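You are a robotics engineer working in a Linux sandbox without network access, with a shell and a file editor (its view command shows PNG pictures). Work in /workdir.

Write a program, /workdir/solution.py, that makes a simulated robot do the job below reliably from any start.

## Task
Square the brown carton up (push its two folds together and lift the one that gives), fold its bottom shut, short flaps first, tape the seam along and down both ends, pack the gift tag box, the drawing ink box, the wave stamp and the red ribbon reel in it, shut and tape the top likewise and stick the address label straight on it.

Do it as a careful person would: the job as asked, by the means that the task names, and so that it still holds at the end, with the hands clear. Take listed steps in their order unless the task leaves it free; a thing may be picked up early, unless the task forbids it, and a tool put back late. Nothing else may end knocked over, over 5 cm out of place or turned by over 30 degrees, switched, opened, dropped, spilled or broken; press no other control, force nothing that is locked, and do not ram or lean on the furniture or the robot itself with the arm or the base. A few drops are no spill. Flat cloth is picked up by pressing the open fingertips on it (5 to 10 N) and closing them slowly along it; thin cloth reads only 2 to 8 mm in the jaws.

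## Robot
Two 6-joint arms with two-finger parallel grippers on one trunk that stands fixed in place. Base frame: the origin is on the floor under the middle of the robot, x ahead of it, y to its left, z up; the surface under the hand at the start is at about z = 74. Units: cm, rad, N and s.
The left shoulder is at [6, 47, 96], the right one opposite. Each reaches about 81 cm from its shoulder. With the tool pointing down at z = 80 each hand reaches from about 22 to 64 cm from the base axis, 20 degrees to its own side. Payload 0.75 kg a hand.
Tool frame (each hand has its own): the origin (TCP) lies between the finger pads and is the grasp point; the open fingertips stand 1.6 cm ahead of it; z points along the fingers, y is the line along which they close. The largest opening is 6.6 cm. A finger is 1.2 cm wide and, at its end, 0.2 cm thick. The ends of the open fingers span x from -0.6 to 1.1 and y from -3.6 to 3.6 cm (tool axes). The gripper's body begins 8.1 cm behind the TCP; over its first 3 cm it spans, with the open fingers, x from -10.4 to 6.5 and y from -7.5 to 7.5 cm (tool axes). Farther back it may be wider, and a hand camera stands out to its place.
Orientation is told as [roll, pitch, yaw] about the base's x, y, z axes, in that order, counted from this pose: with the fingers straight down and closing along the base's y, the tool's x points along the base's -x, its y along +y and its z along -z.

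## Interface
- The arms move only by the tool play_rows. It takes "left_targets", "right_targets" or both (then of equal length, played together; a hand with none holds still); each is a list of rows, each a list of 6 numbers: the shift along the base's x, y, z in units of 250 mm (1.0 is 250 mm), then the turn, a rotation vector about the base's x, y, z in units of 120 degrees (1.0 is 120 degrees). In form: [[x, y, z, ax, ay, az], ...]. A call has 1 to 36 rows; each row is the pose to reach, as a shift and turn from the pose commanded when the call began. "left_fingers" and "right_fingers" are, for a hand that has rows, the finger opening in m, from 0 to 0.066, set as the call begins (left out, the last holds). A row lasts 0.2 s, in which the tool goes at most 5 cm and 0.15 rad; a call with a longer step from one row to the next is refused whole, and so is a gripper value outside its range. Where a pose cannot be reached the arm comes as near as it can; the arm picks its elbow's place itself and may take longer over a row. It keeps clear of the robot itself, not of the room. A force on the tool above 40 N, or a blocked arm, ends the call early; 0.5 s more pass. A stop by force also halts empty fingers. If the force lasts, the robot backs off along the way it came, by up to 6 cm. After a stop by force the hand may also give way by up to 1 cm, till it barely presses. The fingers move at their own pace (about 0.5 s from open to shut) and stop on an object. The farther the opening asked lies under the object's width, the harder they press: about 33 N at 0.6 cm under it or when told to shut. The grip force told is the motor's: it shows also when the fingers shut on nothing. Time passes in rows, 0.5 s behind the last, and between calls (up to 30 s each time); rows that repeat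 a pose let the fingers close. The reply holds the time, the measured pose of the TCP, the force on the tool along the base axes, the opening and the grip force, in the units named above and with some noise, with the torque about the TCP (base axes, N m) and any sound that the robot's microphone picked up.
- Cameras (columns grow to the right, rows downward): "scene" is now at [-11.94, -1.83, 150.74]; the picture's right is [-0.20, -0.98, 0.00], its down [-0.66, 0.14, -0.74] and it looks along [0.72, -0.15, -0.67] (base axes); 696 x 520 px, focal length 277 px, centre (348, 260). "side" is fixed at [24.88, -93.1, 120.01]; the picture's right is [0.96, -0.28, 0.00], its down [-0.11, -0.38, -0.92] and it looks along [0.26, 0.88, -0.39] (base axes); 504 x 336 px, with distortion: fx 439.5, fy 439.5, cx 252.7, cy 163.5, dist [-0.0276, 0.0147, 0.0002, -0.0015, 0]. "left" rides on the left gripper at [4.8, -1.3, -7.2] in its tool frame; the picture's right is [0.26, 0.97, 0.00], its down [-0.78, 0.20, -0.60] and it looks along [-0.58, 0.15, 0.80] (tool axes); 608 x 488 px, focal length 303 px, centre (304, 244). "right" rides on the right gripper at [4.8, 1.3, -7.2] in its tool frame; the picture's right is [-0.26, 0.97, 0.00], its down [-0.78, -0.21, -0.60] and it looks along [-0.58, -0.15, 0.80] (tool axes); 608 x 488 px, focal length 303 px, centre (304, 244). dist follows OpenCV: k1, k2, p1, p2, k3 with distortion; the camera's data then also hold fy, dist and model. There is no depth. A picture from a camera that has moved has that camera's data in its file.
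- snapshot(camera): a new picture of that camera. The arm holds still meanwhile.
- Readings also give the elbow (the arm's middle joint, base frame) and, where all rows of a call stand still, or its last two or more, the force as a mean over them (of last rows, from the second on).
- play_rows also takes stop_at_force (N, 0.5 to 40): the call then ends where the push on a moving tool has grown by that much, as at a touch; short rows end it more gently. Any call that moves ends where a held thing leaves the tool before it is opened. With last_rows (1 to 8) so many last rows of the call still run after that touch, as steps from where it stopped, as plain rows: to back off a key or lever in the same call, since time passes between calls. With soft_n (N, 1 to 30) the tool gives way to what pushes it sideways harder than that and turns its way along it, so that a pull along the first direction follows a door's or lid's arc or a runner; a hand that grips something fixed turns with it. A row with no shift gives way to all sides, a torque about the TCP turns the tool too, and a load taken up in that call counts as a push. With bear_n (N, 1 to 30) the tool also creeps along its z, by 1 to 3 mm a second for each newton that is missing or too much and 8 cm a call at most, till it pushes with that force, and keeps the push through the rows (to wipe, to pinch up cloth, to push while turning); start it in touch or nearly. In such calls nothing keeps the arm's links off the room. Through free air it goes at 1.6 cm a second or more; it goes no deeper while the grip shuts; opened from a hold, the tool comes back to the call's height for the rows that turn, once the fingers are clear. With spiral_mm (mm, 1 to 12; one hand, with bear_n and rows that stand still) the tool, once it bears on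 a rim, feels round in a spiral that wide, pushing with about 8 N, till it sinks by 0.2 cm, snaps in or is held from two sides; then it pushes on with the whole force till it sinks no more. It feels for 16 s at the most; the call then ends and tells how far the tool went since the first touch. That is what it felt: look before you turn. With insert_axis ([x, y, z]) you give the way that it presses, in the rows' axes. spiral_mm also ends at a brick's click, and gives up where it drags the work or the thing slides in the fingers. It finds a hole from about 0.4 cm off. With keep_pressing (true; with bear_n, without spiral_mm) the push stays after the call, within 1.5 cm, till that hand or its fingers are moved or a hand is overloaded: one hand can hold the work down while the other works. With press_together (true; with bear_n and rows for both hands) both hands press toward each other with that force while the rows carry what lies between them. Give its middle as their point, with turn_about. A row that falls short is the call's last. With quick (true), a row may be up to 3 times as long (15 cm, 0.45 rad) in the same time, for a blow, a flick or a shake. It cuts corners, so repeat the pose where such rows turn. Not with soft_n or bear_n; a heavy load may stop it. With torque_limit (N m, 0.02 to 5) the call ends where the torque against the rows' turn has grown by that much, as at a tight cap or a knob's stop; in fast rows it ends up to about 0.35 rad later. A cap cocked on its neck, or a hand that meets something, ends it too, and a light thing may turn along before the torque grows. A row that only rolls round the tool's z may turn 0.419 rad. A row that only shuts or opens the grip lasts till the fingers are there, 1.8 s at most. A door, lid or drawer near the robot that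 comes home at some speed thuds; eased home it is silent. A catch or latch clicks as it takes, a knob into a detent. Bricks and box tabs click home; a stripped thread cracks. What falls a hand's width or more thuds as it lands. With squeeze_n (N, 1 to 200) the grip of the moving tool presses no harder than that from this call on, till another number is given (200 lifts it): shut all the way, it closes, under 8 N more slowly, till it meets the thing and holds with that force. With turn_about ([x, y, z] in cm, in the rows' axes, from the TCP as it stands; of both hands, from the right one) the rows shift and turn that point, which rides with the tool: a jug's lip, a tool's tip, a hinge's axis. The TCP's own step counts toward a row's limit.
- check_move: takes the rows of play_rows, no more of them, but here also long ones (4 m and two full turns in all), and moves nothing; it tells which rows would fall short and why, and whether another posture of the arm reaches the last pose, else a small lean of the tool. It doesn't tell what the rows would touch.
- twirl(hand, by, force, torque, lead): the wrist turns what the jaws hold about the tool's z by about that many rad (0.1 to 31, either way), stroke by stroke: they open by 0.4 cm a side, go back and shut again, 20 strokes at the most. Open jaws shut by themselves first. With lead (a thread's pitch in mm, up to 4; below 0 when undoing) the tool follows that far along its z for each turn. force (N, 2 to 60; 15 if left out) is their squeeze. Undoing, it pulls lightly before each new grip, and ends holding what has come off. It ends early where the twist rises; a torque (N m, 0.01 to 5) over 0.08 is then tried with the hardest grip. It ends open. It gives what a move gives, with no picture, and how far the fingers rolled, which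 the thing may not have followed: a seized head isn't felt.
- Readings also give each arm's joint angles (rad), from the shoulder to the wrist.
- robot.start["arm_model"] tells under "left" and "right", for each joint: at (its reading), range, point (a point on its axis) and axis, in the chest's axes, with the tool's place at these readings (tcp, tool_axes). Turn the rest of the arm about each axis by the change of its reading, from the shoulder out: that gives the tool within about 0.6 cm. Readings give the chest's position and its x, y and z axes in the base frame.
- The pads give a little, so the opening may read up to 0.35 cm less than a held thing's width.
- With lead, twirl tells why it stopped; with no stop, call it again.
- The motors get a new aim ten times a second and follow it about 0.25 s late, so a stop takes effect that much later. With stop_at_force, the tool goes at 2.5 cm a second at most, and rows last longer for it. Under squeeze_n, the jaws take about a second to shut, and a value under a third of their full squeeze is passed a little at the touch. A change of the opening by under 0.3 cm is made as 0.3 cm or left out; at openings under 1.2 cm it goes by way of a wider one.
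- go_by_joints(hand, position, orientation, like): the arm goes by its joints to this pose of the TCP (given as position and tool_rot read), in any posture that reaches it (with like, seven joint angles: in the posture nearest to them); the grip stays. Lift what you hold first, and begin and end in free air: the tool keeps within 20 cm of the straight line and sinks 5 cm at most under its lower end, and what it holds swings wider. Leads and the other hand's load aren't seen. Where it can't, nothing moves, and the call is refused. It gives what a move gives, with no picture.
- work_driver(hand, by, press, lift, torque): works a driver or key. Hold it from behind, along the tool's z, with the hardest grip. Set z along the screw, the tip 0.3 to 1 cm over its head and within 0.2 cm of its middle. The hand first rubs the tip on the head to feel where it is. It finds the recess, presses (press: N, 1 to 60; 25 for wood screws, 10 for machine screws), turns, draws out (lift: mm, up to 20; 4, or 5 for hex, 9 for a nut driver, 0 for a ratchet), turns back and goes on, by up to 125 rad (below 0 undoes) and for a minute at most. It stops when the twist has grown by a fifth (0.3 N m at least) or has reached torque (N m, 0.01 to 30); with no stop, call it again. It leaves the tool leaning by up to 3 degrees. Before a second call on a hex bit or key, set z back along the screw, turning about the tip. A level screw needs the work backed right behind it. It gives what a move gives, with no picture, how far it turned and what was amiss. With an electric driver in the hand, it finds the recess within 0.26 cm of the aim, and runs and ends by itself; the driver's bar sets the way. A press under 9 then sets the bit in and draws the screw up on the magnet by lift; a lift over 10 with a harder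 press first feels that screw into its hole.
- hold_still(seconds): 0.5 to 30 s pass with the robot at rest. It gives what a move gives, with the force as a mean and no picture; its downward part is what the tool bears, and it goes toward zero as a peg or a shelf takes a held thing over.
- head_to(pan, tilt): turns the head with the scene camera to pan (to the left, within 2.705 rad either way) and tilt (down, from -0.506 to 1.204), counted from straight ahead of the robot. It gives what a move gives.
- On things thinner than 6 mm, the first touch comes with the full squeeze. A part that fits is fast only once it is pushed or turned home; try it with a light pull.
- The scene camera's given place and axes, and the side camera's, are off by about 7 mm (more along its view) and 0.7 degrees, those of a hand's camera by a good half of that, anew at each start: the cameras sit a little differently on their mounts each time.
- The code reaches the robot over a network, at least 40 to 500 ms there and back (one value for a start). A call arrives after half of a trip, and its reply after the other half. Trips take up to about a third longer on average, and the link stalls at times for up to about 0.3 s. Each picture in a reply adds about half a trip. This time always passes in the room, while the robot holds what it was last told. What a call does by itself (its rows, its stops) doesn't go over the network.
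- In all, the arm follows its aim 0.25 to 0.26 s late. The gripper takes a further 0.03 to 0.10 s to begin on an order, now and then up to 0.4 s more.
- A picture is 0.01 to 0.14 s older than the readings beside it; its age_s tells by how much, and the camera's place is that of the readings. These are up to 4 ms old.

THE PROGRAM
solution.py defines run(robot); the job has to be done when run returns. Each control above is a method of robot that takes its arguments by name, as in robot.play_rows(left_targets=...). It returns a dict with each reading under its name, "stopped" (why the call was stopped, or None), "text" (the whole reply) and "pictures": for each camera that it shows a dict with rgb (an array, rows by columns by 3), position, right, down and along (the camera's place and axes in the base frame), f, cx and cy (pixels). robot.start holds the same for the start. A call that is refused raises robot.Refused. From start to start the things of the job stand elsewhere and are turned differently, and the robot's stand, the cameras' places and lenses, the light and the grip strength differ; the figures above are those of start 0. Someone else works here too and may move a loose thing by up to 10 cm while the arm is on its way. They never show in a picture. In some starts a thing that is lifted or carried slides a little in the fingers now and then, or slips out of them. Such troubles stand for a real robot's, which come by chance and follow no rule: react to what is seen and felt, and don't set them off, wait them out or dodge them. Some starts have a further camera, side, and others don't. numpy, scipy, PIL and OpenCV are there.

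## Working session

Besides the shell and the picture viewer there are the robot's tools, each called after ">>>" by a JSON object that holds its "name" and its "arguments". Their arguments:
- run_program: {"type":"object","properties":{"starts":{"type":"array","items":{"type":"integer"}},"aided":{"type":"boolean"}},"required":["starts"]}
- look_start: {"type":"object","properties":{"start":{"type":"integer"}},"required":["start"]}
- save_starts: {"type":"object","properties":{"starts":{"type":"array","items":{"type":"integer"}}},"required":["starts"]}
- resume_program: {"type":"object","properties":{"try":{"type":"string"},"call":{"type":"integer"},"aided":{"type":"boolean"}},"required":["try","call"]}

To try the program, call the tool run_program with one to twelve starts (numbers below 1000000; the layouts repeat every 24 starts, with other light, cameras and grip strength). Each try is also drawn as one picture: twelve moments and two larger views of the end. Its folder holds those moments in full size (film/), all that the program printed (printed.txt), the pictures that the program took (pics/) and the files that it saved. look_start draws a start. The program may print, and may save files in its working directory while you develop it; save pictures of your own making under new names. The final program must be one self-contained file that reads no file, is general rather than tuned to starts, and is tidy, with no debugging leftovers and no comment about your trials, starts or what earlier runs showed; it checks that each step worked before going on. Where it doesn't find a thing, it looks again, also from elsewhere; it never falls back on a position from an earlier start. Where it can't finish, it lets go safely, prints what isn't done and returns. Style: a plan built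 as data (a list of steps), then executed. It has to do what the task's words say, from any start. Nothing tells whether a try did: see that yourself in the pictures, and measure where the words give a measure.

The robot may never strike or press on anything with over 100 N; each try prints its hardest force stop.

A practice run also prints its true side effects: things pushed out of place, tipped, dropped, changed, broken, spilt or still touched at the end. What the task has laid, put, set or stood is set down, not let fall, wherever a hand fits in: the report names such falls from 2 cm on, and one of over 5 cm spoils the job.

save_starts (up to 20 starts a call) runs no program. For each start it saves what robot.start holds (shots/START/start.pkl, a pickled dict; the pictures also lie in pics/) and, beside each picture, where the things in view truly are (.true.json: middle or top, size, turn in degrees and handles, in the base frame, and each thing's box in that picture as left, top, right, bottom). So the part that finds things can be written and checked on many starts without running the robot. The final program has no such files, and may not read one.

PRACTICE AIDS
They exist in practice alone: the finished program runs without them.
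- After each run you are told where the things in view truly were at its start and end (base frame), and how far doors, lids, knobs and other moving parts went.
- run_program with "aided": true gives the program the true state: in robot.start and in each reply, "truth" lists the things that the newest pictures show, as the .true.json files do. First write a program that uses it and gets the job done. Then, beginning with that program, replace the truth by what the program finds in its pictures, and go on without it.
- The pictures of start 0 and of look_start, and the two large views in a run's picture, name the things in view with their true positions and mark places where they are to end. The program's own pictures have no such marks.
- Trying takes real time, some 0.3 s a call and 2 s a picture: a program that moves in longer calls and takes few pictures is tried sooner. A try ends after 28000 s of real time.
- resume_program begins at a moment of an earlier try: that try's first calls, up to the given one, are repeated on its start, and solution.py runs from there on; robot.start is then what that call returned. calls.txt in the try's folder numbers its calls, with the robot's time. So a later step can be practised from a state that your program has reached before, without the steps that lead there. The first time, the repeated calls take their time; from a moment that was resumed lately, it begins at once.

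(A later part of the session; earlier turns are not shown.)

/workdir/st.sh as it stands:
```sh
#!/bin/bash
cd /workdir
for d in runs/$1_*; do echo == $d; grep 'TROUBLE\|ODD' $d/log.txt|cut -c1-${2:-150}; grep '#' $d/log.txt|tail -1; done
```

```bash
cd /workdir && cat src/f_handling.py && cat dev/x2.py && cat dev/harness.py
```

```text
# ---------------------------------------------------------------- taking and setting down

GUN_GRIP, GUN_CENTRE = vec(4.5, 0, -0.5), vec(9.4, 1.8, 0)
GUN_HULL = np.vstack([cuboid((-6.5, 24.7), (-4.4, 1), (-2.9, 2.9)), drum(12.6, 2.5, 5.3, (-2.9, 2.9), 8)])
GUN_WEIGHT = 4.4
GRASP_CHOICES = ({}, dict(tilts=(-8, 8, 30, 42, 47), beyonds=(-1.8, 1.8)),
                 dict(tilts=(0, 15, 30, 42, 47), askews=(-32, -24, -14, 14, 24, 32), beyonds=(-1.2, 0, 1.2)))
WORKING_GRIPS, CARRYING_GRIPS = ((42, 180), (47, 180), (36, 180)), ((42, 180), (15, 0), (5, 0))


def hand_points(width):
    fingers = [(x, side * y, TIP - d) for d in np.arange(0, 8.2, 1.35) for side in (1, -1)
               for x in (-0.35 - 0.15 * d, 0.85 + 0.25 * d) for y in (width / 2, width / 2 + 0.2 + 0.4 * d)]
    return np.vstack([fingers, cuboid((-2.2, 2.2), np.linspace(-8, 8, 7), (-7,)), cuboid((4, 6.5), (-3, 0, 3), (-7, -9))])


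def obstacles(job, but=None):
    """Upright blocks around what stands on the table: (x, y, yaw), half length, half width, top."""
    blocks = [(goods.place[:3], *(vec(*goods.size[:2]) / 2 * (0.9 if goods.is_round else 1)), TABLE + goods.size[2])
              for goods in job.goods if goods is not but and goods.place is not None]
    blocks += [(job.label[:3], 5.7, 4.0, LABEL_HEIGHT + 0.4), (job.label[:3] + level(job.label[2]) * 3.1, 6.6, 6.1, LABEL_HEIGHT + 0.4)]
    if job.gun is not None:
        blocks.append((job.gun + level(job.gun[2]) * 9 + level(job.gun[2] + 90) * 1.7, 15.7, 6.2, TABLE + 5.8))
    if job.tube is not None:
        blocks.append((job.tube[:3] + level(job.tube[2] - 90) * 7, 12.3, 17.2, TABLE + 1))
    if job.box is not None:
        blocks.append((vec(*job.box.middle[:2], job.box.heading), LENGTH / 2 + 1, WIDTH / 2 + 2, job.floor - 2))
    return blocks


def clearance(points, blocks):
    least = 9.0
    for (x, y, yaw), half_length, half_width, top in blocks:
        local = (points - vec(x, y, top)) @ yawed(yaw)
        beyond = np.column_stack([abs(local[:, :2]) - (half_length, half_width), local[:, 2]])
        least = min(least, (np.linalg.norm(beyond.clip(0), axis=1) + beyond.max(1).clip(None, 0)).min())
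    return least


@dataclass(frozen=True)
class Grasp:
    """askew: how far the hand is turned from the thing's length; beyond: how far beyond its middle the fingertips take it."""
    heading: float
    tilt: float
    askew: float = 0.0
    beyond: float = 0.0

    def pose(self, goods, place):
        ahead = level(self.heading - self.askew) * self.beyond + level(self.heading) * goods.depth / 2 * tand(self.tilt)
        return tip_at(at_height(place, place[3] + goods.size[2] - goods.depth) + ahead, aim(self.heading, self.tilt))


def span(goods, askew):
    """How wide a thing is between fingers that stand askew to it."""
    return goods.size[1] / cosd(askew) + 1.3 * abs(tand(askew))


def opening_for(goods, askew=0):
    return min(WIDEST, span(goods, askew) + 1.9)


def merit(job, hand, goods, place, grasp):
    """How well a hand can come down around a thing; below 0 if it cannot."""
    pose = grasp.pose(goods, place)
    overhang = abs(grasp.beyond) + goods.size[1] / 2 * abs(tand(grasp.askew)) - goods.size[0] / 2
    room, joints = job.arms[hand].posture_for([shifted(pose, UP * 7), pose])
    if room < 0.04 or span(goods, grasp.askew) > WIDEST - 0.8 or overhang > -0.7:
        return -9.0
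    points = pose[0] + hand_points(opening_for(goods, grasp.askew)) @ pose[1].T
    clear = min(clearance(points + UP * rise, obstacles(job, goods)) for rise in (0, 2.5, 5))
    awkward = abs(grasp.tilt - 20) * 0.004 + abs(grasp.askew) * 0.015 + abs(grasp.beyond) * 0.05
    return min(clear - 0.2, 1.0) + min(room, 0.3) * (clear > 0.2) * (joints[4] > 0) - awkward


def best_grasp(job, hand, goods, place, tilts=(20, 8, 30, 42), askews=(0,), beyonds=(0,)):
    """(merit, grasp) of the best way to take a thing."""
    outward = heading_of(place[:3] - job.arms[hand].shoulder)
    grasps = [Grasp(wrap(place[2] + turn + askew), tilt, askew, beyond)
              for turn, tilt, askew, beyond in itertools.product(range(0, 360, goods.period), tilts, askews, beyonds)]
    return max(((merit(job, hand, goods, place, grasp) - abs(wrap(grasp.heading - outward)) * 0.001, grasp)
                for grasp in grasps if abs(wrap(grasp.heading - outward)) < 125), key=lambda option: option[0])


def without_carton(job, picture):
    """The picture with the carton left out, which is as brown as the stamp."""
    box = job.box
    picture.hide(tube_shape(job.tube) if box is None else box_shape(box.middle[2])(vec(*box.middle[:2], box.heading, box.skew, *box.folds)))
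    return picture


def search_goods(job, goods):
    """Look on the table for a thing that is not where it was; it may have tumbled.  False if it is not to be seen."""
    goods.place = None
    taken = obstacles(job)
    for picture in (without_carton(job, picture) for picture in views(job)):
        fits = [(fit_goods(picture, replace(goods, lie=lie), vec(48, y, 0, TABLE), 22), lie) for lie in range(len(goods.lies)) for y in (5, -25, -55, -85)]
        fits = [(fit, lie) for fit, lie in fits if fit.good and fit.edges > 0.65 and clearance(at_height(fit.values, TABLE - 2)[None], taken) > 0]
        log('search', goods.name, *[(lie, np.round(fit.values[:3]).tolist(), round(fit.edges * 100), round(fit.fill * 100)) for fit, lie in fits])
        if fits:
            fit, goods.lie = max(fits, key=lambda option: option[0].edges + 0.3 * option[0].fill)
            goods.place = np.append(fit.values[:3], TABLE)
            return True
    return False


def know_place(job, goods):
    if goods.place is None and not search_goods(job, goods):
        raise Trouble(f'the {goods.name} is not to be seen')


def look_closely(job, hand, goods):
    """Where the hand's camera sees a thing, or None; if it does not lie as was thought, the other ways are tried."""
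    picture = without_carton(job, job.look(hand))
    fit = fit_goods(picture, goods, goods.place, 13)
    if fit.good and fit.edges > 0.75:
        return fit.values
    fits = [fit_goods(picture, replace(goods, lie=lie), goods.place, 13) for lie in range(len(goods.lies))]
    lie = max(range(len(fits)), key=lambda lie: fits[lie].good * (fits[lie].edges + 0.15 * (lie == goods.lie)))
    log('lies', goods.name, lie, [(round(fit.edges * 100), round(fit.fill * 100)) for fit in fits])
    if not fits[lie].good:
        return None
    goods.lie = lie
    return fits[lie].values


def close_in(job, hand, goods, grasp):
    """Bring the open fingers around a thing by the hand's camera; returns the grasp as it then is, or None if the thing is elsewhere."""
    planned, lie = goods.place, goods.lie
    for first in (True, False):
        place = None if first else find_goods(job.look(hand), goods, goods.place, 3)
        if place is None and (place := look_closely(job, hand, goods)) is None:
            log('lost', goods.name, first)
            goods.place = None
            return None
        goods.place = np.append(place[:3], TABLE)
        turn = 0 if goods.period == 15 else wrap(place[2] + grasp.askew - grasp.heading, goods.period)
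        log(goods.name, hand, round(grasp.heading), grasp.tilt, grasp.askew, 'moved', place[:2] - planned[:2], round(turn), 'z', place[3] - 74, 'err', ti(goods.name) and place[:2] - ti(goods.name)[0][:2])
        if norm(place[:2] - planned[:2]) > 4 or abs(turn) > 12 or goods.lie != lie:
            return None
        grasp, place[3] = replace(grasp, heading=grasp.heading + turn), TABLE + np.clip(place[3] - TABLE, -0.4, 0.6)
        pose = grasp.pose(goods, place)
        job.move({hand: shifted(pose, UP * (goods.depth + 1.3))}, speed=8)
        job.settle(hand, within=0.15)
    return grasp if job.descend(hand, pose) else None


def pick(job, hand, goods, **choices):
    """Take a thing from the table; False if this hand cannot get at it."""
    arm = job.arms[hand]
    for _ in range(5):
        know_place(job, goods)
        worth, grasp = best_grasp(job, hand, goods, goods.place, **choices)
        if worth < -1:
            return False
        pose = grasp.pose(goods, goods.place)
        job.travel({hand: [shifted(pose, UP * 9 - level(grasp.heading) * (6 - grasp.tilt / 10)), pose]}, job.floor, {hand: opening_for(goods, grasp.askew)})
        grasp = close_in(job, hand, goods, grasp)
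        if grasp is None:
            continue
        job.grip(hand, 0, 6, squeeze_n=16)
        log('   width', arm.width)
        if not goods.size[1] - 0.65 < arm.width < span(goods, grasp.askew) + 0.35:
            raise Trouble(f'the {goods.name} is not rightly in the fingers ({arm.width} cm)')
        corners = goods.shape(vec(*goods.place[:2], grasp.heading - grasp.askew, TABLE))[0][1]
        arm.load = (corners - arm.pose[0]) @ arm.pose[1]
        job.held[hand], goods.place = (goods, grasp), None
        job.shift(hand, UP * 2.5, speed=6)
        return True
    raise Trouble(f'the {goods.name} does not stay where it is seen')


def check_hold(job, hand):
    if job.arms[hand].width < job.held[hand][0].size[1] - 1:
        raise Slipped(f'the {job.held[hand][0].name} has slipped')


def put(job, hand, place):
    """Set what a hand holds down on the table."""
    goods, grasp = job.held[hand]
    pose = replace(grasp, heading=place[2] + grasp.askew).pose(goods, place)
    job.travel({hand: [shifted(pose, UP * 2), pose]}, job.floor)
    check_hold(job, hand)
    job.settle(hand, within=0.4)
    job.move({hand: shifted(pose, -UP * 0.15)}, speed=4, hold=1)
    job.arms[hand].load, job.held[hand], goods.place = None, None, place
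    job.grip(hand, opening_for(goods, grasp.askew), 3)
    job.shift(hand, UP * (goods.depth + 2), speed=8)


def room_for(job, goods, place):
    body = placed(cuboid(*(np.linspace(-size / 2, size / 2, 4) for size in goods.size[:2]), (-2,)), place, TABLE)
    return min(clearance(body, obstacles(job, goods)), body[:, 0].min() - job.edge)


def drag(job, ways, force):
    """Press with the fingertips at the first pose of each way and drag what is under them along it."""
    job.press({hand: way[0] for hand, way in ways.items()}, force)
    job.move({hand: way[1:] for hand, way in ways.items()}, speed=6, hold=2)
    job.move({hand: shifted(way[-1], UP * 2.5) for hand, way in ways.items()}, speed=8, push=dict.fromkeys(ways, NONE))


def raking_way(goods, place, by, axes):
    """The fingertips on top of a thing, a little behind its middle so that it does not tip."""
    top = at_height(place, TABLE + goods.size[2] + 0.4) - unit(by) * 1.1 - unit(at_height(axes[:, 2], 0)) * 0.3
    return [tip_at(top + by * share, axes) for share in (0, 0.5, 1)]


def plan_rake(job, goods):
    """The hand, its axes and the shift that bring a thing best within reach."""
    place, options = goods.place, []
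    for by in (level(heading) * distance for distance in (5, 8, 12) for heading in range(90, 271, 20)):
        target = place + np.append(by, 0)
        on_table = target[1] <= max(place[1], job.label[1] + 2)
        if not on_table or room_for(job, goods, target) < 0.5 or room_for(job, goods, (place + target) / 2) < -0.5:
            continue
        worth = max(best_grasp(job, hand, goods, target)[0] for hand in HANDS) + 0.5 * abs(unit(by) @ level(place[2]))
        for hand, tilt, turn in itertools.product(HANDS, (28, 38, 46), (0, -25, 25)):
            axes = aim(heading_of(place[:3] - job.arms[hand].shoulder) + turn, tilt)
            way = raking_way(goods, place, by, axes)
            clear = min(clearance(tcp + hand_points(0) @ axes.T, obstacles(job, goods)) for tcp, _ in way)
            if clear > 0.3 and job.arms[hand].posture_for([shifted(way[0], UP * 6)] + way)[0] > 0.04:
                options.append((worth + min(clear, 1.5) * 0.3 - norm(by) * 0.01 - tilt * 0.003, hand, axes, by))
    if not options:
        raise Trouble(f'no hand can get at the {goods.name}')
    return max(options, key=lambda option: option[0])[1:]


def rake(job, goods):
    """Slide a thing that no hand can take to where one can."""
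    hand, axes, by = plan_rake(job, goods)
    planned = goods.place
    way = raking_way(goods, planned, by, axes)
    job.park(OTHER[hand])
    job.travel({hand: [shifted(way[0], UP * 7 - unit(at_height(axes[:, 2], 0)) * 3)] + way}, job.floor, {hand: 5})
    job.settle(hand)
    place = look_closely(job, hand, goods)
    log('rake', goods.name, hand, planned, place, by, ti(goods.name))
    goods.place = None if place is None else np.append(place[:3], TABLE)
    if place is None or norm(place[:2] - planned[:2]) > 4:
        return
    way = raking_way(goods, place, by, axes)
    job.move({hand: shifted(way[0], UP * 2)}, speed=8, fingers={hand: 0})
    job.settle(hand)
    drag(job, {hand: way}, 5)
    goods.place[:2] += by[:2]


def free_place(job, hand, spots):
    """Of these spots, the first one with room for what a hand holds and where the right hand can take it again."""
    goods, grasp = job.held[hand]
    options = []
    for rank, (x, y) in enumerate(spots):
        outward = heading_of(vec(x, y, 0) - job.arms[hand].shoulder)
        for turn in (0, -35, 35):
            place = vec(x, y, outward + turn, TABLE)
            worth = min(room_for(job, goods, place) - 0.5, merit(job, hand, goods, place, replace(grasp, heading=place[2] + grasp.askew)))
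            if worth > 0 and hand == 'left':
                worth = min(worth, best_grasp(job, 'right', goods, place, (20, 30))[0])
            if worth > 0.9:
                return place
            options.append((worth, -rank, turn, place))
    worth, _, _, place = max(options, key=lambda option: option[:3])
    if worth < -0.5:
        raise Trouble(f'there is no room for the {goods.name}')
    return place


def is_aside(job, goods):
    return goods.place is not None and goods.place[1] < -66


def shelf_spots(job):
    return [(job.edge + x, y) for x, y in ((7, -90), (19, -89), (7, -78), (19, -77), (8, -100), (28, -78))]


def set_down(job, hand):
    """The right hand sets what it holds aside; the left one sets it in the middle, for the right one to take."""
    middle = [(job.edge + x, y) for y in (1, 4, -2, 12) for x in (8, 12, 5, 16, 20)]
    put(job, hand, free_place(job, hand, middle if hand == 'left' else shelf_spots(job)))


def move_one(job, hands, waiting):
    """Move the one of these goods that is best to take; False if none of the hands can take any."""
    for choices in GRASP_CHOICES if 'left' in hands else GRASP_CHOICES[:1]:
        options = [(best_grasp(job, hand, goods, goods.place, **choices)[0], hand, goods) for hand in hands for goods in waiting]
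        worth, hand, goods = max(options, key=lambda o: o[0] + 2 * (o[1] == 'right' and o[0] > 0.3))
        if worth > 0.3:
            job.park(OTHER[hand])
            if pick(job, hand, goods, **choices):
                set_down(job, hand)
            return True
    if 'left' in hands:
        rake(job, goods)
    return 'left' in hands


def move_aside(job, hands):
    """Carry the goods out of the carton's way to the right."""
    for _ in range(16):
        for goods in job.goods:
            know_place(job, goods)
        waiting = [goods for goods in job.goods if not is_aside(job, goods)]
        if not waiting or not move_one(job, hands, waiting):
            return
    raise Trouble('the goods are still in the way')


def gun_way(place, grip):
    """From above the lying gun down to its handle.  grip: the hand's tilt and roll."""
    pose = at_height(place, GUN_MIDDLE) + yawed(place[2]) @ GUN_GRIP, aim(place[2], *grip)
    return [shifted(pose, UP * 8), pose]


def easiest(arm, ways):
    """The key of the first way that leaves the joints room enough, else of the one that leaves most."""
    return max(ways, key=lambda key: min(arm.posture_for([shifted(ways[key][0], UP * 3)] + ways[key])[0], 0.12))


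def take_gun(job, grips=WORKING_GRIPS):
    arm = job.right
    if arm.load is not None:
        return
    for _ in range(4):
        planned = job.gun
        grip = easiest(arm, {grip: gun_way(planned, grip) for grip in grips})
        job.travel({'right': gun_way(planned, grip)}, job.floor, {'right': 5.5})
        job.gun = find_gun(job.look('right'), planned, 12)
        t = SPY.fresh.get('blue tape gun')
        log('gun', grip, planned, job.gun, t and (t['handles'], t['yaw']))
        if job.gun is None:
            job.gun = next((found for picture in views(job) if (found := find_gun(picture, planned, 16)) is not None), planned)
        elif norm(job.gun[:2] - planned[:2]) < 3.5 and abs(job.gun[2] - planned[2]) < 8:
            break
    else:
        raise Trouble('the tape gun is not to be found')
    pose = gun_way(job.gun, grip)[1]
    job.move({'right': shifted(pose, UP * 3.5)}, speed=10)
    job.settle('right')
    job.move({'right': pose}, speed=6, hold=1)
    job.grip('right', 0, 5, squeeze_n=200)
    if not 1.6 < arm.width < 3.0:
        raise Trouble(f'the tape gun is not rightly in the fingers ({arm.width} cm)')
    if job.gun_home is None:
        job.gun_home = job.gun
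    arm.load, job.gun, job.gun_grip = (GUN_HULL - GUN_GRIP) @ aim(0, *grip), None, grip
    job.gun_hold = vec(4.7, 0, 0), aim(0, grip[0] + 4, grip[1])
    job.shift('right', UP * 4, speed=6, push={'right': UP * GUN_WEIGHT})


def lay_gun(job, place):
    """Lay the gun down at a place; turned a little about its middle, if the wrist would have to pass its dead point."""
    places = {turn: place + (yawed(place[2]) - yawed(place[2] + turn)) @ GUN_CENTRE + UP * turn for turn in (0, 5, 10, -5, 15, -10, 20, -15, -20)}
    place = places[easiest(job.right, {turn: gun_way(turned, job.gun_grip) for turn, turned in places.items()})]
    pose = gun_way(place, job.gun_grip)[1]
    job.travel({'right': [shifted(pose, UP * 5), pose]}, job.floor + 1.5, push={'right': UP * GUN_WEIGHT})
    job.move({'right': shifted(pose, UP * 0.6)}, speed=4, push={'right': NONE}, hold=1)
    job.right.load, job.gun = None, place
    job.grip('right', 5.5)
    job.shift('right', UP * 6 - level(place[2]) * job.gun_grip[0] / 20, speed=8)


def park_gun(job):
    take_gun(job, CARRYING_GRIPS)
    lay_gun(job, vec(job.edge + 12, -63, 0))


def return_gun(job):
    take_gun(job)
    lay_gun(job, job.gun_home)

VAR = {5: (70, .5, 0, .4), 7: (70, .5, 0, .4), 29: (70, 1.1, 0, .4), 31: (70, 1.1, 0, .4), 53: (70, 1.1, 35, .4), 55: (70, 1.1, 35, .4), 77: (79, .6, 10, 0), 79: (79, .6, 10, 0)}
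def label_x(job):
    tilt, high, slope, short = VAR[int(os.getcwd().split('start')[-1])]
    arm = job.left
    edge, heading = at_height(job.label, LABEL_HEIGHT) - level(job.label[2]) * 5.7, job.label[2]
    def pose(back, above):
        return edge - level(heading) * (short + back) + UP * (high + above), aim(heading, tilt, -90)
    job.travel({'left': [pose(6, 2), pose(0, 0), pose(11, 14)]}, job.floor, {'left': 3})
    for back, above, slack in ((6, 2, 2.5), (3, 0.6, 1)):
        job.move({'left': pose(back, above)}, speed=6)
        job.settle('left')
        fit = refine(job.look('left'), sheet_shape, vec(*edge, heading, 0, 0), (2, 2, 1, 6, 4, 4), slack=slack, on_dark=True)
        edge, heading = fit.values[:3], fit.values[3]
    c0 = ti('address label')[0]
    job.move({'left': pose(0, 0)}, speed=4)
    job.settle('left', within=0.15)
    def rep(tag):
        r = job.robot.snapshot(camera='left'); t = ti('address label')
        log(tag, 'd', arm.pose[0] - arm.goal[0], 'F', np.round(arm.force), 'w', arm.width, t and (t[0] - c0), t and t[1:], SPY.fresh.get('address label', {}).get('foot_top_z'))
    rep('open')
    job.grip('left', 0, 5, squeeze_n=200)
    rep('shut')
    for d in (.7, 1.4, 2.2, 3, 4, 6, 9):
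        job.move({'left': pose(d * cosd(slope), d * sind(slope))}, speed=4)
        rep(d)
    job.move({'left': [pose(11, 7), pose(11, 14)]}, speed=6)
    rep('up')
PLAN[1:] = [('label x', label_x)]
ATTEMPTS = 1


# ================= DEV HARNESS =================
import glob, pickle, os, traceback
np.set_printoptions(precision=1, suppress=True, linewidth=170)
STOP = None; FROM = None; EXTRA = None; QUIET = True
def freeze(o):
    if isinstance(o, dict): return ('#dict', [(freeze(k), freeze(v)) for k, v in o.items()])
    if isinstance(o, (list, tuple, set)): return ('#' + type(o).__name__, [freeze(v) for v in o])
    if type(o).__name__ in globals() and hasattr(o, '__dict__'): return ('#obj', type(o).__name__, freeze(o.__dict__))
    return o
def thaw(o):
    if not isinstance(o, tuple): return o
    if o[0] == '#goods': return o[1]
    if o[0] == '#dict': return {thaw(k): thaw(v) for k, v in o[1]}
    if o[0] == '#obj':
        x = object.__new__(globals()[o[1]]); x.__dict__.update(thaw(o[2])); return x
    return {'#list': list, '#tuple': tuple, '#set': set}[o[0]](thaw(v) for v in o[1])
class Spy:
    def __init__(s, robot):
        s.r = robot; s.start = robot.start; s.Refused = robot.Refused; s.n = 0; s.t = robot.start['t']; s.pics = 0
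        s.truth = {t['name']: t for t in robot.start.get('truth', [])}; s.fresh = {}; s.shots = []; s.job = None; s.step = ''; s.pending = None
    def __getattr__(s, name):
        def call(**k):
            if s.pending:
                n, st, hs = s.pending; s.pending = None
                open('trace.txt', 'a').write(re.sub(r' +', ' ', f'{n} {s.t:.0f} ' + '>'.join(st[-3:]) + ''.join(f' {h[0].upper()} {a.goal[0]} d{a.pose[0] - a.goal[0]} F{np.round(a.force)} w{a.width}' for h in hs for a in [s.job.arms[h]])).replace('[ ', '[').replace('. ', ' ').replace('.]', ']') + '\n')
            r = getattr(s.r, name)(**k); s.n += 1; s.t = r.get('t', s.t)
            if name == 'play_rows':
                s.pending = (s.n, [f.name for f in traceback.extract_stack()[:-1] if f.name not in ('go', 'run', 'execute', '<module>', '_run_code', '_run_module_as_main', 'play', '_play_till_stop', 'call')], [h for h in HANDS if h + '_targets' in k])
            if r.get('stopped'): log('STOP', r['stopped'][:120])
            odd = [x for x in r if not x.startswith(('left_', 'right_', 'chest', 'head')) and not x.startswith(('stops so', 'stopped in', 'taken')) and 'joints allow' not in x and x not in ('t', 'stopped', 'text', 'pictures', 'truth', 'heard')]
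            if odd: log('ODD', s.n, name, {x: str(r[x])[:150] for x in odd})
            open('text.txt', 'a').write(f'#{s.n} {name} ' + r.get('text', '')[:1500] + '\n')
            if r.get('heard') and 'rip' not in r['heard'] or 'snap' in str(r.get('heard')): log('heard', r['heard'])
            if name == 'snapshot':
                s.pics += 1; s.fresh = {t['name']: t for t in r.get('truth', [])}; s.truth.update(s.fresh)
                raw = {a: b for a, b in r['pictures'][k['camera']].items() if a != 'rgb'}
                s.shots.append(dict(n=s.n, t=s.t, step=s.step, camera=k['camera'], raw=raw, truth=s.fresh, job=state(s.job)))
                pickle.dump(s.shots, open('shots.pkl', 'wb'))
            return r
        return call
_print = print
def print(*a):
    _print(' '.join(map(str, a))[:110])
def state(job): return freeze({k: v for k, v in job.__dict__.items() if k != 'robot'})
def log(*a):
    t = ' '.join([f'{SPY.t:.0f}'] + [str(np.round(x, 1) if isinstance(x, (float, np.ndarray)) else x) for x in a])
    t = re.sub(r' +', ' ', t).replace('[ ', '[').replace(' ]', ']')
    open('log.txt', 'a').write(t + '\n')
    if not QUIET: print(t)
def true_carton(T=None):
    T = {k[13:]: v for k, v in (SPY.fresh if T is None else T).items() if k.startswith('brown carton')}
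    a = [T[k]['now'] for k in ('left wall', 'right wall') if k in T] + [180 - T[k]['now'] for k in ('back wall',) if k in T]
    th = math.radians(a[0]) if a else math.pi / 2
    e = vec(math.cos(th), -math.sin(th), 0); n = vec(math.sin(th), math.cos(th), 0)
    mid = {'front': -7 * e + vec(0, .175, 0), 'back': 7 * e - vec(0, .175, 0), 'left': vec(-10, 0, 0) - .175 * n, 'right': vec(10, 0, 0) + .175 * n}
    P = []
    for k, t in T.items():
        w = k.split()
        if k == '': P.append((mid['front'], t['centre']))
        elif k.endswith('wall'): P.append((mid[w[0]], t['centre']))
        elif k.endswith('flap'): P.append((mid[w[0]] + UP * (5.07 if w[0] in ('front', 'back') else 4.68) * (1 if w[1] == 'top' else -1), t['pivot']))
    if len(P) < 3: return None
    A = np.array([p[0] for p in P]); B = np.array([p[1] for p in P], float)
    K = Rotation.align_vectors(B - B.mean(0), A - A.mean(0))[0].as_matrix(); c = B.mean(0) - K @ A.mean(0)
    return c, K, math.degrees(th), {''.join(x[0] for x in k.split()[:2]): round(t['now']) for k, t in sorted(T.items()) if k.endswith('flap')}
def tc(tag='', snap=False):
    if snap: SPY.snapshot(camera='scene')
    r = true_carton()
    if r: log(tag, 'TRUE c', r[0], 'ex', round(heading_of(r[1][:, 0]), 1), 'ez', str(np.round(r[1][:, 2], 2).tolist()), 'th', round(r[2]), ' '.join(f'{k}{v}' for k, v in r[3].items() if abs(v) > 4))
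def ti(name):
    t = SPY.fresh.get(name)
    return (vec(*t['centre']), t['yaw'], t.get('tilt')) if t else None
def true_gun(T, near):
    t = T.get('blue tape gun')
    if not t: return None
    H = vec(*t['handles'][0]); d = vec(*t['centre']) - H
    def res(x):
        G = exp_rot(x)
        return [*(G @ vec(9.37, 1.8, 0) - d) * 5, math.degrees(math.acos(np.clip(G[2, 2], -1, 1))) - t['tilt'], wrap(heading_of(G[:, 0]) - t['yaw']) * math.hypot(G[0, 0], G[1, 0]) * .5]
    return H, exp_rot(least_squares(res, log_rot(near)).x)
def tg(*fit):
    job = SPY.job; box = job.box; G = job.right.pose[1] @ job.gun_hold[1].T; t = true_gun(SPY.fresh, G); c = true_carton(); B = np.array([box.along, box.across, UP])
    o = ['gun est', B @ (on_gun(job, ROLLER) - box.top), 'bank', round(math.degrees(G[2, 2]))]
    if t and c:
        ex = c[1][:, 0] * np.sign(c[1][:, 0] @ box.along); B = np.array([ex, np.cross(UP, ex), UP])
        o += ['TRUE', B @ (t[0] + t[1] @ ROLLER - c[0] - UP * 5.25), 'bank', round(math.degrees(t[1][2, 2])), 'yaw', round(math.degrees(t[1][:, 2] @ ex)), 'lean', round(math.degrees(math.atan2(t[1][:, 0] @ ex, -t[1][2, 0])))]
    log(*o, 'F', np.round(B @ job.right.force), *fit)
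def arms(tag='', hands=HANDS):
    log(tag, *[x for h in hands for a in [SPY.job.arms[h]] for x in (h[0].upper(), a.pose[0], 'd', a.pose[0] - a.goal[0], 'F', np.round(a.force), 'w', a.width)])
def run(robot):
    global SPY
    SPY = Spy(robot); job = SPY.job = Job(SPY); first = 0; saved = []
    if robot.start['t'] > 0:
        for f in sorted(glob.glob('/workdir/runs/*/steps.pkl'), reverse=True):
            hit = [e for e in pickle.load(open(f, 'rb')) if -6 < e['t'] - SPY.t < 3 and all(abs(e['p'][h] - job.arms[h].joints).max() < 0.02 for h in HANDS if len(e['p'][h]) == 6) and len(e['p']['left']) == 6]
            if hit:
                e = hit[-1]
                if FROM: e = ([x for x in hit if x['next'] == FROM] or hit)[0]
                job.__dict__.update(thaw(e['job'])); job.left, job.right = job.arms['left'], job.arms['right']; job.held = {h: v and (next(g for g in job.goods if g.name == v[0].name), v[1]) for h, v in job.held.items()}; SPY.n = e['n']
                for a in job.arms.values():
                    for k, v in Arm(a.name).__dict__.items(): a.__dict__.setdefault(k, v)
                name = FROM or e['next']; first = [p[0] for p in PLAN].index(name) if name else len(PLAN); print('resumed', f[14:17], name); break
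        else: print('NO STATE'); return
    def wrapped(i, what, act):
        def go(job, *a):
            SPY.step = what
            try: act(job, *a)
            except Exception as e:
                log('TROUBLE in', what, ':', str(e)[:150], [f.name + ':' + str(f.lineno) for f in traceback.extract_tb(e.__traceback__)[1:(4 if isinstance(e, Trouble) else 12)]]); raise
            saved.append(dict(t=SPY.t, n=SPY.n, p={h: job.arms[h].joints - job.arms[h].misread for h in HANDS}, job=state(job), next=PLAN[i + 1][0] if i + 1 < len(PLAN) else None))
            pickle.dump(saved, open('steps.pkl', 'wb')); log(f'#{SPY.n} {what}')
        return go
    last = [p[0] for p in PLAN].index(STOP) + 1 if STOP else len(PLAN)
    execute(job, [(p[0], wrapped(i, p[0], p[1]), *p[2:]) for i, p in enumerate(PLAN)][first:last])
    if EXTRA and 'hands clear' in SPY.step: EXTRA(job)
    print('pictures', SPY.pics, 'last step:', SPY.step, SPY.n)
def inspect(job):
    b = job.box
    if b is None: return
    try:
        for hand, pose in (('right', (b.top + b.along * 16 + UP * 12 - b.across * 6, aim(b.heading + 150, 15))), ('right', (b.top - b.along * 3 + UP * 13, aim(b.heading + 60, 5)))):
            job.travel({hand: pose}, job.floor, {hand: WIDEST}); job.look(hand); log('label', ti('address label')); tc()
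        job.park()
    except Trouble as e: log('inspect', e)
```

```bash
cd /workdir && ls runs | tail -30 && ./st.sh 088 | cut -c1-170 && cat tl.sh
```

```text
083_start5
084_start1
084_start10
084_start12
084_start16
084_start2
084_start5
085_start5
086_start2
087_start2
088_start0
088_start1
088_start10
088_start12
088_start16
088_start2
088_start3
088_start4
088_start5
088_start6
088_start7
088_start8
089_start29
089_start31
089_start5
089_start53
089_start55
089_start7
089_start77
089_start79
== runs/088_start0
645 TROUBLE in tape the bottom : the flaps do not lie flat ['tape_seam:2074', 'hold_flaps:2001']
1224 TROUBLE in fold the near long top flap : the left hand cannot reach [57. -11. 92.] ['fold_long_flap:1906', 'bring_box:1790', 'swing:1767']
1232 TROUBLE in fold the near long top flap : the left hand cannot reach [57. -11. 92.] ['fold_long_flap:1906', 'bring_box:1790', 'swing:1767']
1239 TROUBLE in fold the near long top flap : the left hand cannot reach [57. -11. 92.] ['fold_long_flap:1906', 'bring_box:1790', 'swing:1767']
1650 #1002 check the label with the hands clear
== runs/088_start1
382 TROUBLE in fold the short bottom flaps : the flaps do not give ['fold_short_flaps:1886', 'fold_in:1842', 'keep_up:1824']
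514 TROUBLE in fold the near long bottom flap : stopped in row 5 (left hand): the arm was blocked (hand on something outside); the commanded pose is n
1477 #1047 check the label with the hands clear
== runs/088_start10
856 TROUBLE in turn the carton over : the carton does not come into place ['turn_over:2187', 'lift_box:2171', 'slide_box:2153']
957 TROUBLE in turn the carton over : the carton does not come into place ['turn_over:2187', 'lift_box:2171', 'slide_box:2153']
1058 TROUBLE in turn the carton over : the carton does not come into place ['turn_over:2187', 'lift_box:2171', 'slide_box:2153']
1158 TROUBLE in turn the carton over : the carton does not come into place ['turn_over:2187', 'lift_box:2171', 'slide_box:2153']
753 #486 check the bottom tape
== runs/088_start12
584 TROUBLE in tape the bottom : stopped in row 1 (right hand): the held thing left the tool; the commanded pose is now the measured one ['tape_seam:2
642 TROUBLE in tape the bottom : nothing is felt under the fingers ['tape_seam:2074', 'hold_flaps:2000', 'press:425']
1162 TROUBLE in fold the near long top flap : the left hand cannot reach [57. -11. 92.] ['fold_long_flap:1906', 'bring_box:1790', 'swing:1767']
1169 TROUBLE in fold the near long top flap : the left hand cannot reach [57. -11. 92.] ['fold_long_flap:1906', 'bring_box:1790', 'swing:1767']
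1175 TROUBLE in fold the near long top flap : the left hand cannot reach [57. -11. 92.] ['fold_long_flap:1906', 'bring_box:1790', 'swing:1767']
1180 TROUBLE in fold the near long top flap : the left hand cannot reach [57. -11. 92.] ['fold_long_flap:1906', 'bring_box:1790', 'swing:1767']
1162 #785 fold the short top flaps
== runs/088_start16
864 TROUBLE in turn the carton over : the carton slips between the hands ['turn_over:2187', 'lift_box:2181']
1128 TROUBLE in turn its ends to the hands : stopped in row 4 (right hand): the force on the tool passed its limit at 46 N (the readings are from afte
1539 TROUBLE in press the label down : the label is not on the carton ['press_label:2385', 'label_on_box:2378']
1544 TROUBLE in press the label down : the label is not on the carton ['press_label:2385', 'label_on_box:2378']
1548 TROUBLE in press the label down : the label is not on the carton ['press_label:2385', 'label_on_box:2378']
1553 TROUBLE in press the label down : the label is not on the carton ['press_label:2385', 'label_on_box:2378']
1531 #1116 lay the label on the top
== runs/088_start2
698 TROUBLE in turn the carton over : the carton does not come into place ['turn_over:2187', 'lift_box:2171', 'slide_box:2153']
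1036 TROUBLE in fold the near long top flap : the left hand cannot reach [58. -11. 91.] ['fold_long_flap:1906', 'bring_box:1790', 'swing:1767']
1376 #1000 check the label with the hands clear
== runs/088_start3
568 TROUBLE in fold the far long bottom flap : the flaps do not give ['fold_long_flap:1907', 'fold_in:1842', 'keep_up:1824']
1455 #1083 check the label with the hands clear
== runs/088_start4
909 TROUBLE in check the bottom tape : the tape did not cover the seam ['check_tape:2104']
1072 TROUBLE in check the bottom tape : the tape did not cover the seam ['check_tape:2104']
1234 TROUBLE in check the bottom tape : the tape did not cover the seam ['check_tape:2104']
1391 TROUBLE in check the bottom tape : the tape did not cover the seam ['check_tape:2104']
737 #521 lay the tape gun aside
== runs/088_start5
785 TROUBLE in turn the carton over : the carton does not come into place ['turn_over:2187', 'lift_box:2171', 'slide_box:2153']
1460 TROUBLE in press the label down : the label is not on the carton ['press_label:2385', 'label_on_box:2378']
1465 TROUBLE in press the label down : the label is not on the carton ['press_label:2385', 'label_on_box:2378']
1469 TROUBLE in press the label down : the label is not on the carton ['press_label:2385', 'label_on_box:2378']
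1474 TROUBLE in press the label down : the label is not on the carton ['press_label:2385', 'label_on_box:2378']
1451 #1080 lay the label on the top
== runs/088_start6
850 TROUBLE in check the bottom tape : the tape did not cover the seam ['check_tape:2104']
1518 TROUBLE in take the address label : the label is still on the feeder ['take_label:2345']
1579 TROUBLE in press the label down : the label is not on the carton ['press_label:2385', 'label_on_box:2378']
1584 TROUBLE in press the label down : the label is not on the carton ['press_label:2385', 'label_on_box:2378']
1589 TROUBLE in press the label down : the label is not on the carton ['press_label:2385', 'label_on_box:2378']
1594 TROUBLE in press the label down : the label is not on the carton ['press_label:2385', 'label_on_box:2378']
1570 #1153 lay the label on the top
== runs/088_start7
943 TROUBLE in turn the carton over : the carton does not come into place ['turn_over:2187', 'lift_box:2171', 'slide_box:2153']
1653 TROUBLE in take the address label : the label is still on the feeder ['take_label:2345']
1686 TROUBLE in take the address label : the label is still on the feeder ['take_label:2345']
1712 TROUBLE in take the address label : more than the label is in the fingers ['take_label:2341']
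1819 #1188 check the label with the hands clear
== runs/088_start8
761 TROUBLE in turn the carton over : the carton does not come into place ['turn_over:2187', 'lift_box:2171', 'slide_box:2153']
974 TROUBLE in pack the wave stamp : the wave stamp does not stay where it is seen ['pack:2244', 'pick:1223']
1030 TROUBLE in pack the wave stamp : the wave stamp does not stay where it is seen ['pack:2244', 'pick:1223']
1082 TROUBLE in pack the wave stamp : the wave stamp does not stay where it is seen ['pack:2244', 'pick:1223']
1124 TROUBLE in pack the wave stamp : the wave stamp does not stay where it is seen ['pack:2244', 'pick:1223']
940 #669 pack the drawing ink box
#!/bin/bash
# tl.sh run start t0 t1 : compact taping log
awk -v a=$3 -v b=$4 '$1>=a && $1<=b' /workdir/runs/$1_start$2/log.txt | grep -v ' part ' | awk '/ stage /{s=$3" "$4" "$5" w"$7" h"$8; next} /gun est/{sub(/gun est/,s" est"); s=""} {print}' | sed 's/ bank/ b/g; s/\. / /g; s/\.\]/]/g; s/ez \[[^]]*\]//' | cut -c1-${5:-150}
```

```bash
cd /workdir && ./tl.sh 088 10 750 860 190; awk '$2>=753 && $2<=790' runs/088_start10/trace.txt | cut -c1-200
```

```text
753 box [44.5 -7.9 -29.7 0.2 88.7 96.2 84.6 90] 0.9 1.0 1.0
753 TRUE c [44.7 -8.2 86.1] ex -29.4  th 90 bb90 fb90 lb92 rb92
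753 blues -58 -57 -58 -59 -60 -61 -61 -60 -61 -61 -38 -35
753 #486 check the bottom tape
753 box [44.5 -7.9 -29.6 0.1 88.4 96.9 83.8 90] 0.9 1.0 1.0
753 TRUE c [44.7 -8.2 86.1] ex -29.4  th 90 bb90 fb90 lb92 rb92
770 squeezed L [47.9 -0.5 85.9] d [-0.1 -0.2 0.9] F [-0 4 -1] w 0.0 R [40 -16 84.3] d [-0.1 -0.3 -0.2] F [-4 -5 2] w 6.6
782 box [40.8 -14.5 -3.5 0.4 89.7 99.9 83.2 90] 0.9 1.0 0.9
782 TRUE c [40.9 -14.7 86.1] ex -3.9  th 90 bb90 fb90 lb90 rb91
797 squeezed L [41.3 -5.5 84.8] d [0.1 0.2 0.2] F [-3 9 2] w 0.0 R [40.6 -23.5 84.7] d [0.3 -0.1 0.1] F [-2 -7 1] w 6.6
809 box [40.8 -14.3 -3.6 0.3 89.5 101.6 81.7 90] 0.9 1.0 0.9
809 TRUE c [40.9 -14.5 86.1] ex -3.8  th 90 bb90 fb90 lb90 rb90
824 squeezed L [41 -5.5 85] d [-0.1 -0 0.4] F [-4 7 2] w 0.0 R [40.1 -23.4 84.6] d [-0.1 -0.2 0.1] F [-3 -4 2] w 6.6
835 box [40.7 -14.6 -3.5 0.4 89.6 103.4 78.5 90] 0.8 1.0 0.9
835 TRUE c [40.8 -14.7 86.1] ex -3.8  th 90 bb90 fb90 lb90 rb90
850 squeezed L [41 -5.7 85.1] d [0 0 0.5] F [-2 7 2] w 0.0 R [40 -23.6 84.4] d [-0.1 -0.2 -0.1] F [-4 -4 2] w 6.6
856 TROUBLE in turn the carton over : the carton does not come into place ['turn_over:2187', 'lift_box:2171', 'slide_box:2153']
484 753 find_box>park>travel R [34 -52 103] d[0.2 0.1 1.3] F[0 -1 -2] w5.47
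488 760 slide_box>take_sides>travel L [50.5 4.1 95.9] d[0 -0.1 -0.5] F[-6 3 0] w0.0 R [37.6 -20 101.5] d[0.1 0.2 1.2] F[-1 0 0] w6.57
489 761 take_sides>travel>move L [50.5 4.1 90 ] d[0 -0.2 -0.2] F[2 0 2] w0.0 R [37.6 -20 89.6] d[-0 0.5 1.1] F[-0 0 1] w6.57
490 763 slide_box>take_sides>move L [49.5 2.4 85 ] d[0.2 -0.1 -0.4] F[0 0 2] w0.0 R [38.6 -18.3 84.6] d[0.2 0.3 1.2] F[-2 -1 2] w6.57
491 764 take_sides>settle>stay L [49.5 2.4 85 ] d[0 0 -0.7] F[4 -3 -1] w0.0 R [38.6 -18.3 84.6] d[0.1 0.3 0.4] F[-1 -1 2] w6.57
492 765 take_sides>settle>stay L [49.5 2.4 85 ] d[-0.1 0.1 -0.6] F[4 -4 -4] w0.0 R [38.6 -18.3 84.6] d[0.2 0 0.1] F[0 0 4] w6.57
493 766 take_sides>settle>stay L [49.5 2.4 85 ] d[-0.1 0 0.1] F[3 -2 -3] w0.0 R [38.6 -18.3 84.6] d[0 -0.1 -0 ] F[1 0 2] w6.57
494 768 slide_box>take_sides>move L [48.2 0 85 ] d[-0.2 -0.2 0.6] F[-1 1 -2] w0.0 R [40 -15.9 84.6] d[-0.1 -0.3 -0.1] F[-2 -2 2] w6.57
495 770 slide_box>take_sides>move L [48 -0.2 85 ] d[-0.1 -0.2 0.9] F[-0 4 -1] w0.0 R [40.1 -15.7 84.6] d[-0.1 -0.3 -0.2] F[-4 -5 2] w6.57
496 771 lift_box>slide_box>move L [46.7 -2 84.8] d[-0 -0.2 0.9] F[2 2 2] w0.0 R [41 -18.6 84.6] d[-0.2 -0.2 -0.1] F[-3 -3 3] w6.57
497 772 lift_box>slide_box>move L [45.3 -4 84.7] d[0.1 -0 0.9] F[0 4 1] w0.0 R [42 -21.3 84.6] d[-0.2 -0.1 0 ] F[-4 -3 2] w6.57
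498 774 lift_box>slide_box>move L [43.7 -6.1 84.6] d[0.2 -0 0.7] F[1 2 1] w0.0 R [43 -23.9 84.6] d[-0.3 -0.2 -0.1] F[-3 -3 2] w6.57
499 775 slide_box>leave_sides>move L [43.8 -5.1 84.6] d[-0.1 -0.1 0 ] F[5 -4 -5] w0.0 R [43 -24.9 84.6] d[-0.2 -0.2 -0.2] F[-0 0 1] w6.57
500 777 slide_box>leave_sides>move L [44 -1.2 87.6] d[0 -0.1 0.4] F[4 -4 -4] w0.0 R [42.8 -28.9 87.6] d[-0.3 -0.1 -0.3] F[4 1 -5] w6.57
501 778 travel>lift>move L [44 -1.2 98.5] d[-0.1 -0 0.5] F[0 0 -3] w0.0 R [42.8 -28.9 101.5] d[-0 -0.2 -0.1] F[2 -0 -2] w6.57
502 782 find_box>park>travel L [31 27 103] d[0 0 -0.6] F[4 -3 1] w0.0 R [34 -52 103] d[0.3 0.4 1.2] F[4 -0 2] w6.57
504 787 slide_box>take_sides>travel L [41.4 -0.7 98.5] d[-0.1 -0.2 -0.4] F[-4 3 1] w0.0 R [40 -28.4 101.5] d[0.1 -0 0.9] F[-1 1 1] w6.57
505 789 take_sides>travel>move L [41.4 -0.7 89.6] d[-0 -0.4 -0.4] F[1 -1 2] w0.0 R [40 -28.4 89.6] d[0.1 0.1 1.1] F[1 -0 2] w6.57
506 790 slide_box>take_sides>move L [41.3 -2.7 84.6] d[0.2 -0 -0.2] F[-4 4 3] w0.0 R [40.1 -26.4 84.6] d[0.2 0 1.2] F[-3 0 1] w6.57
```

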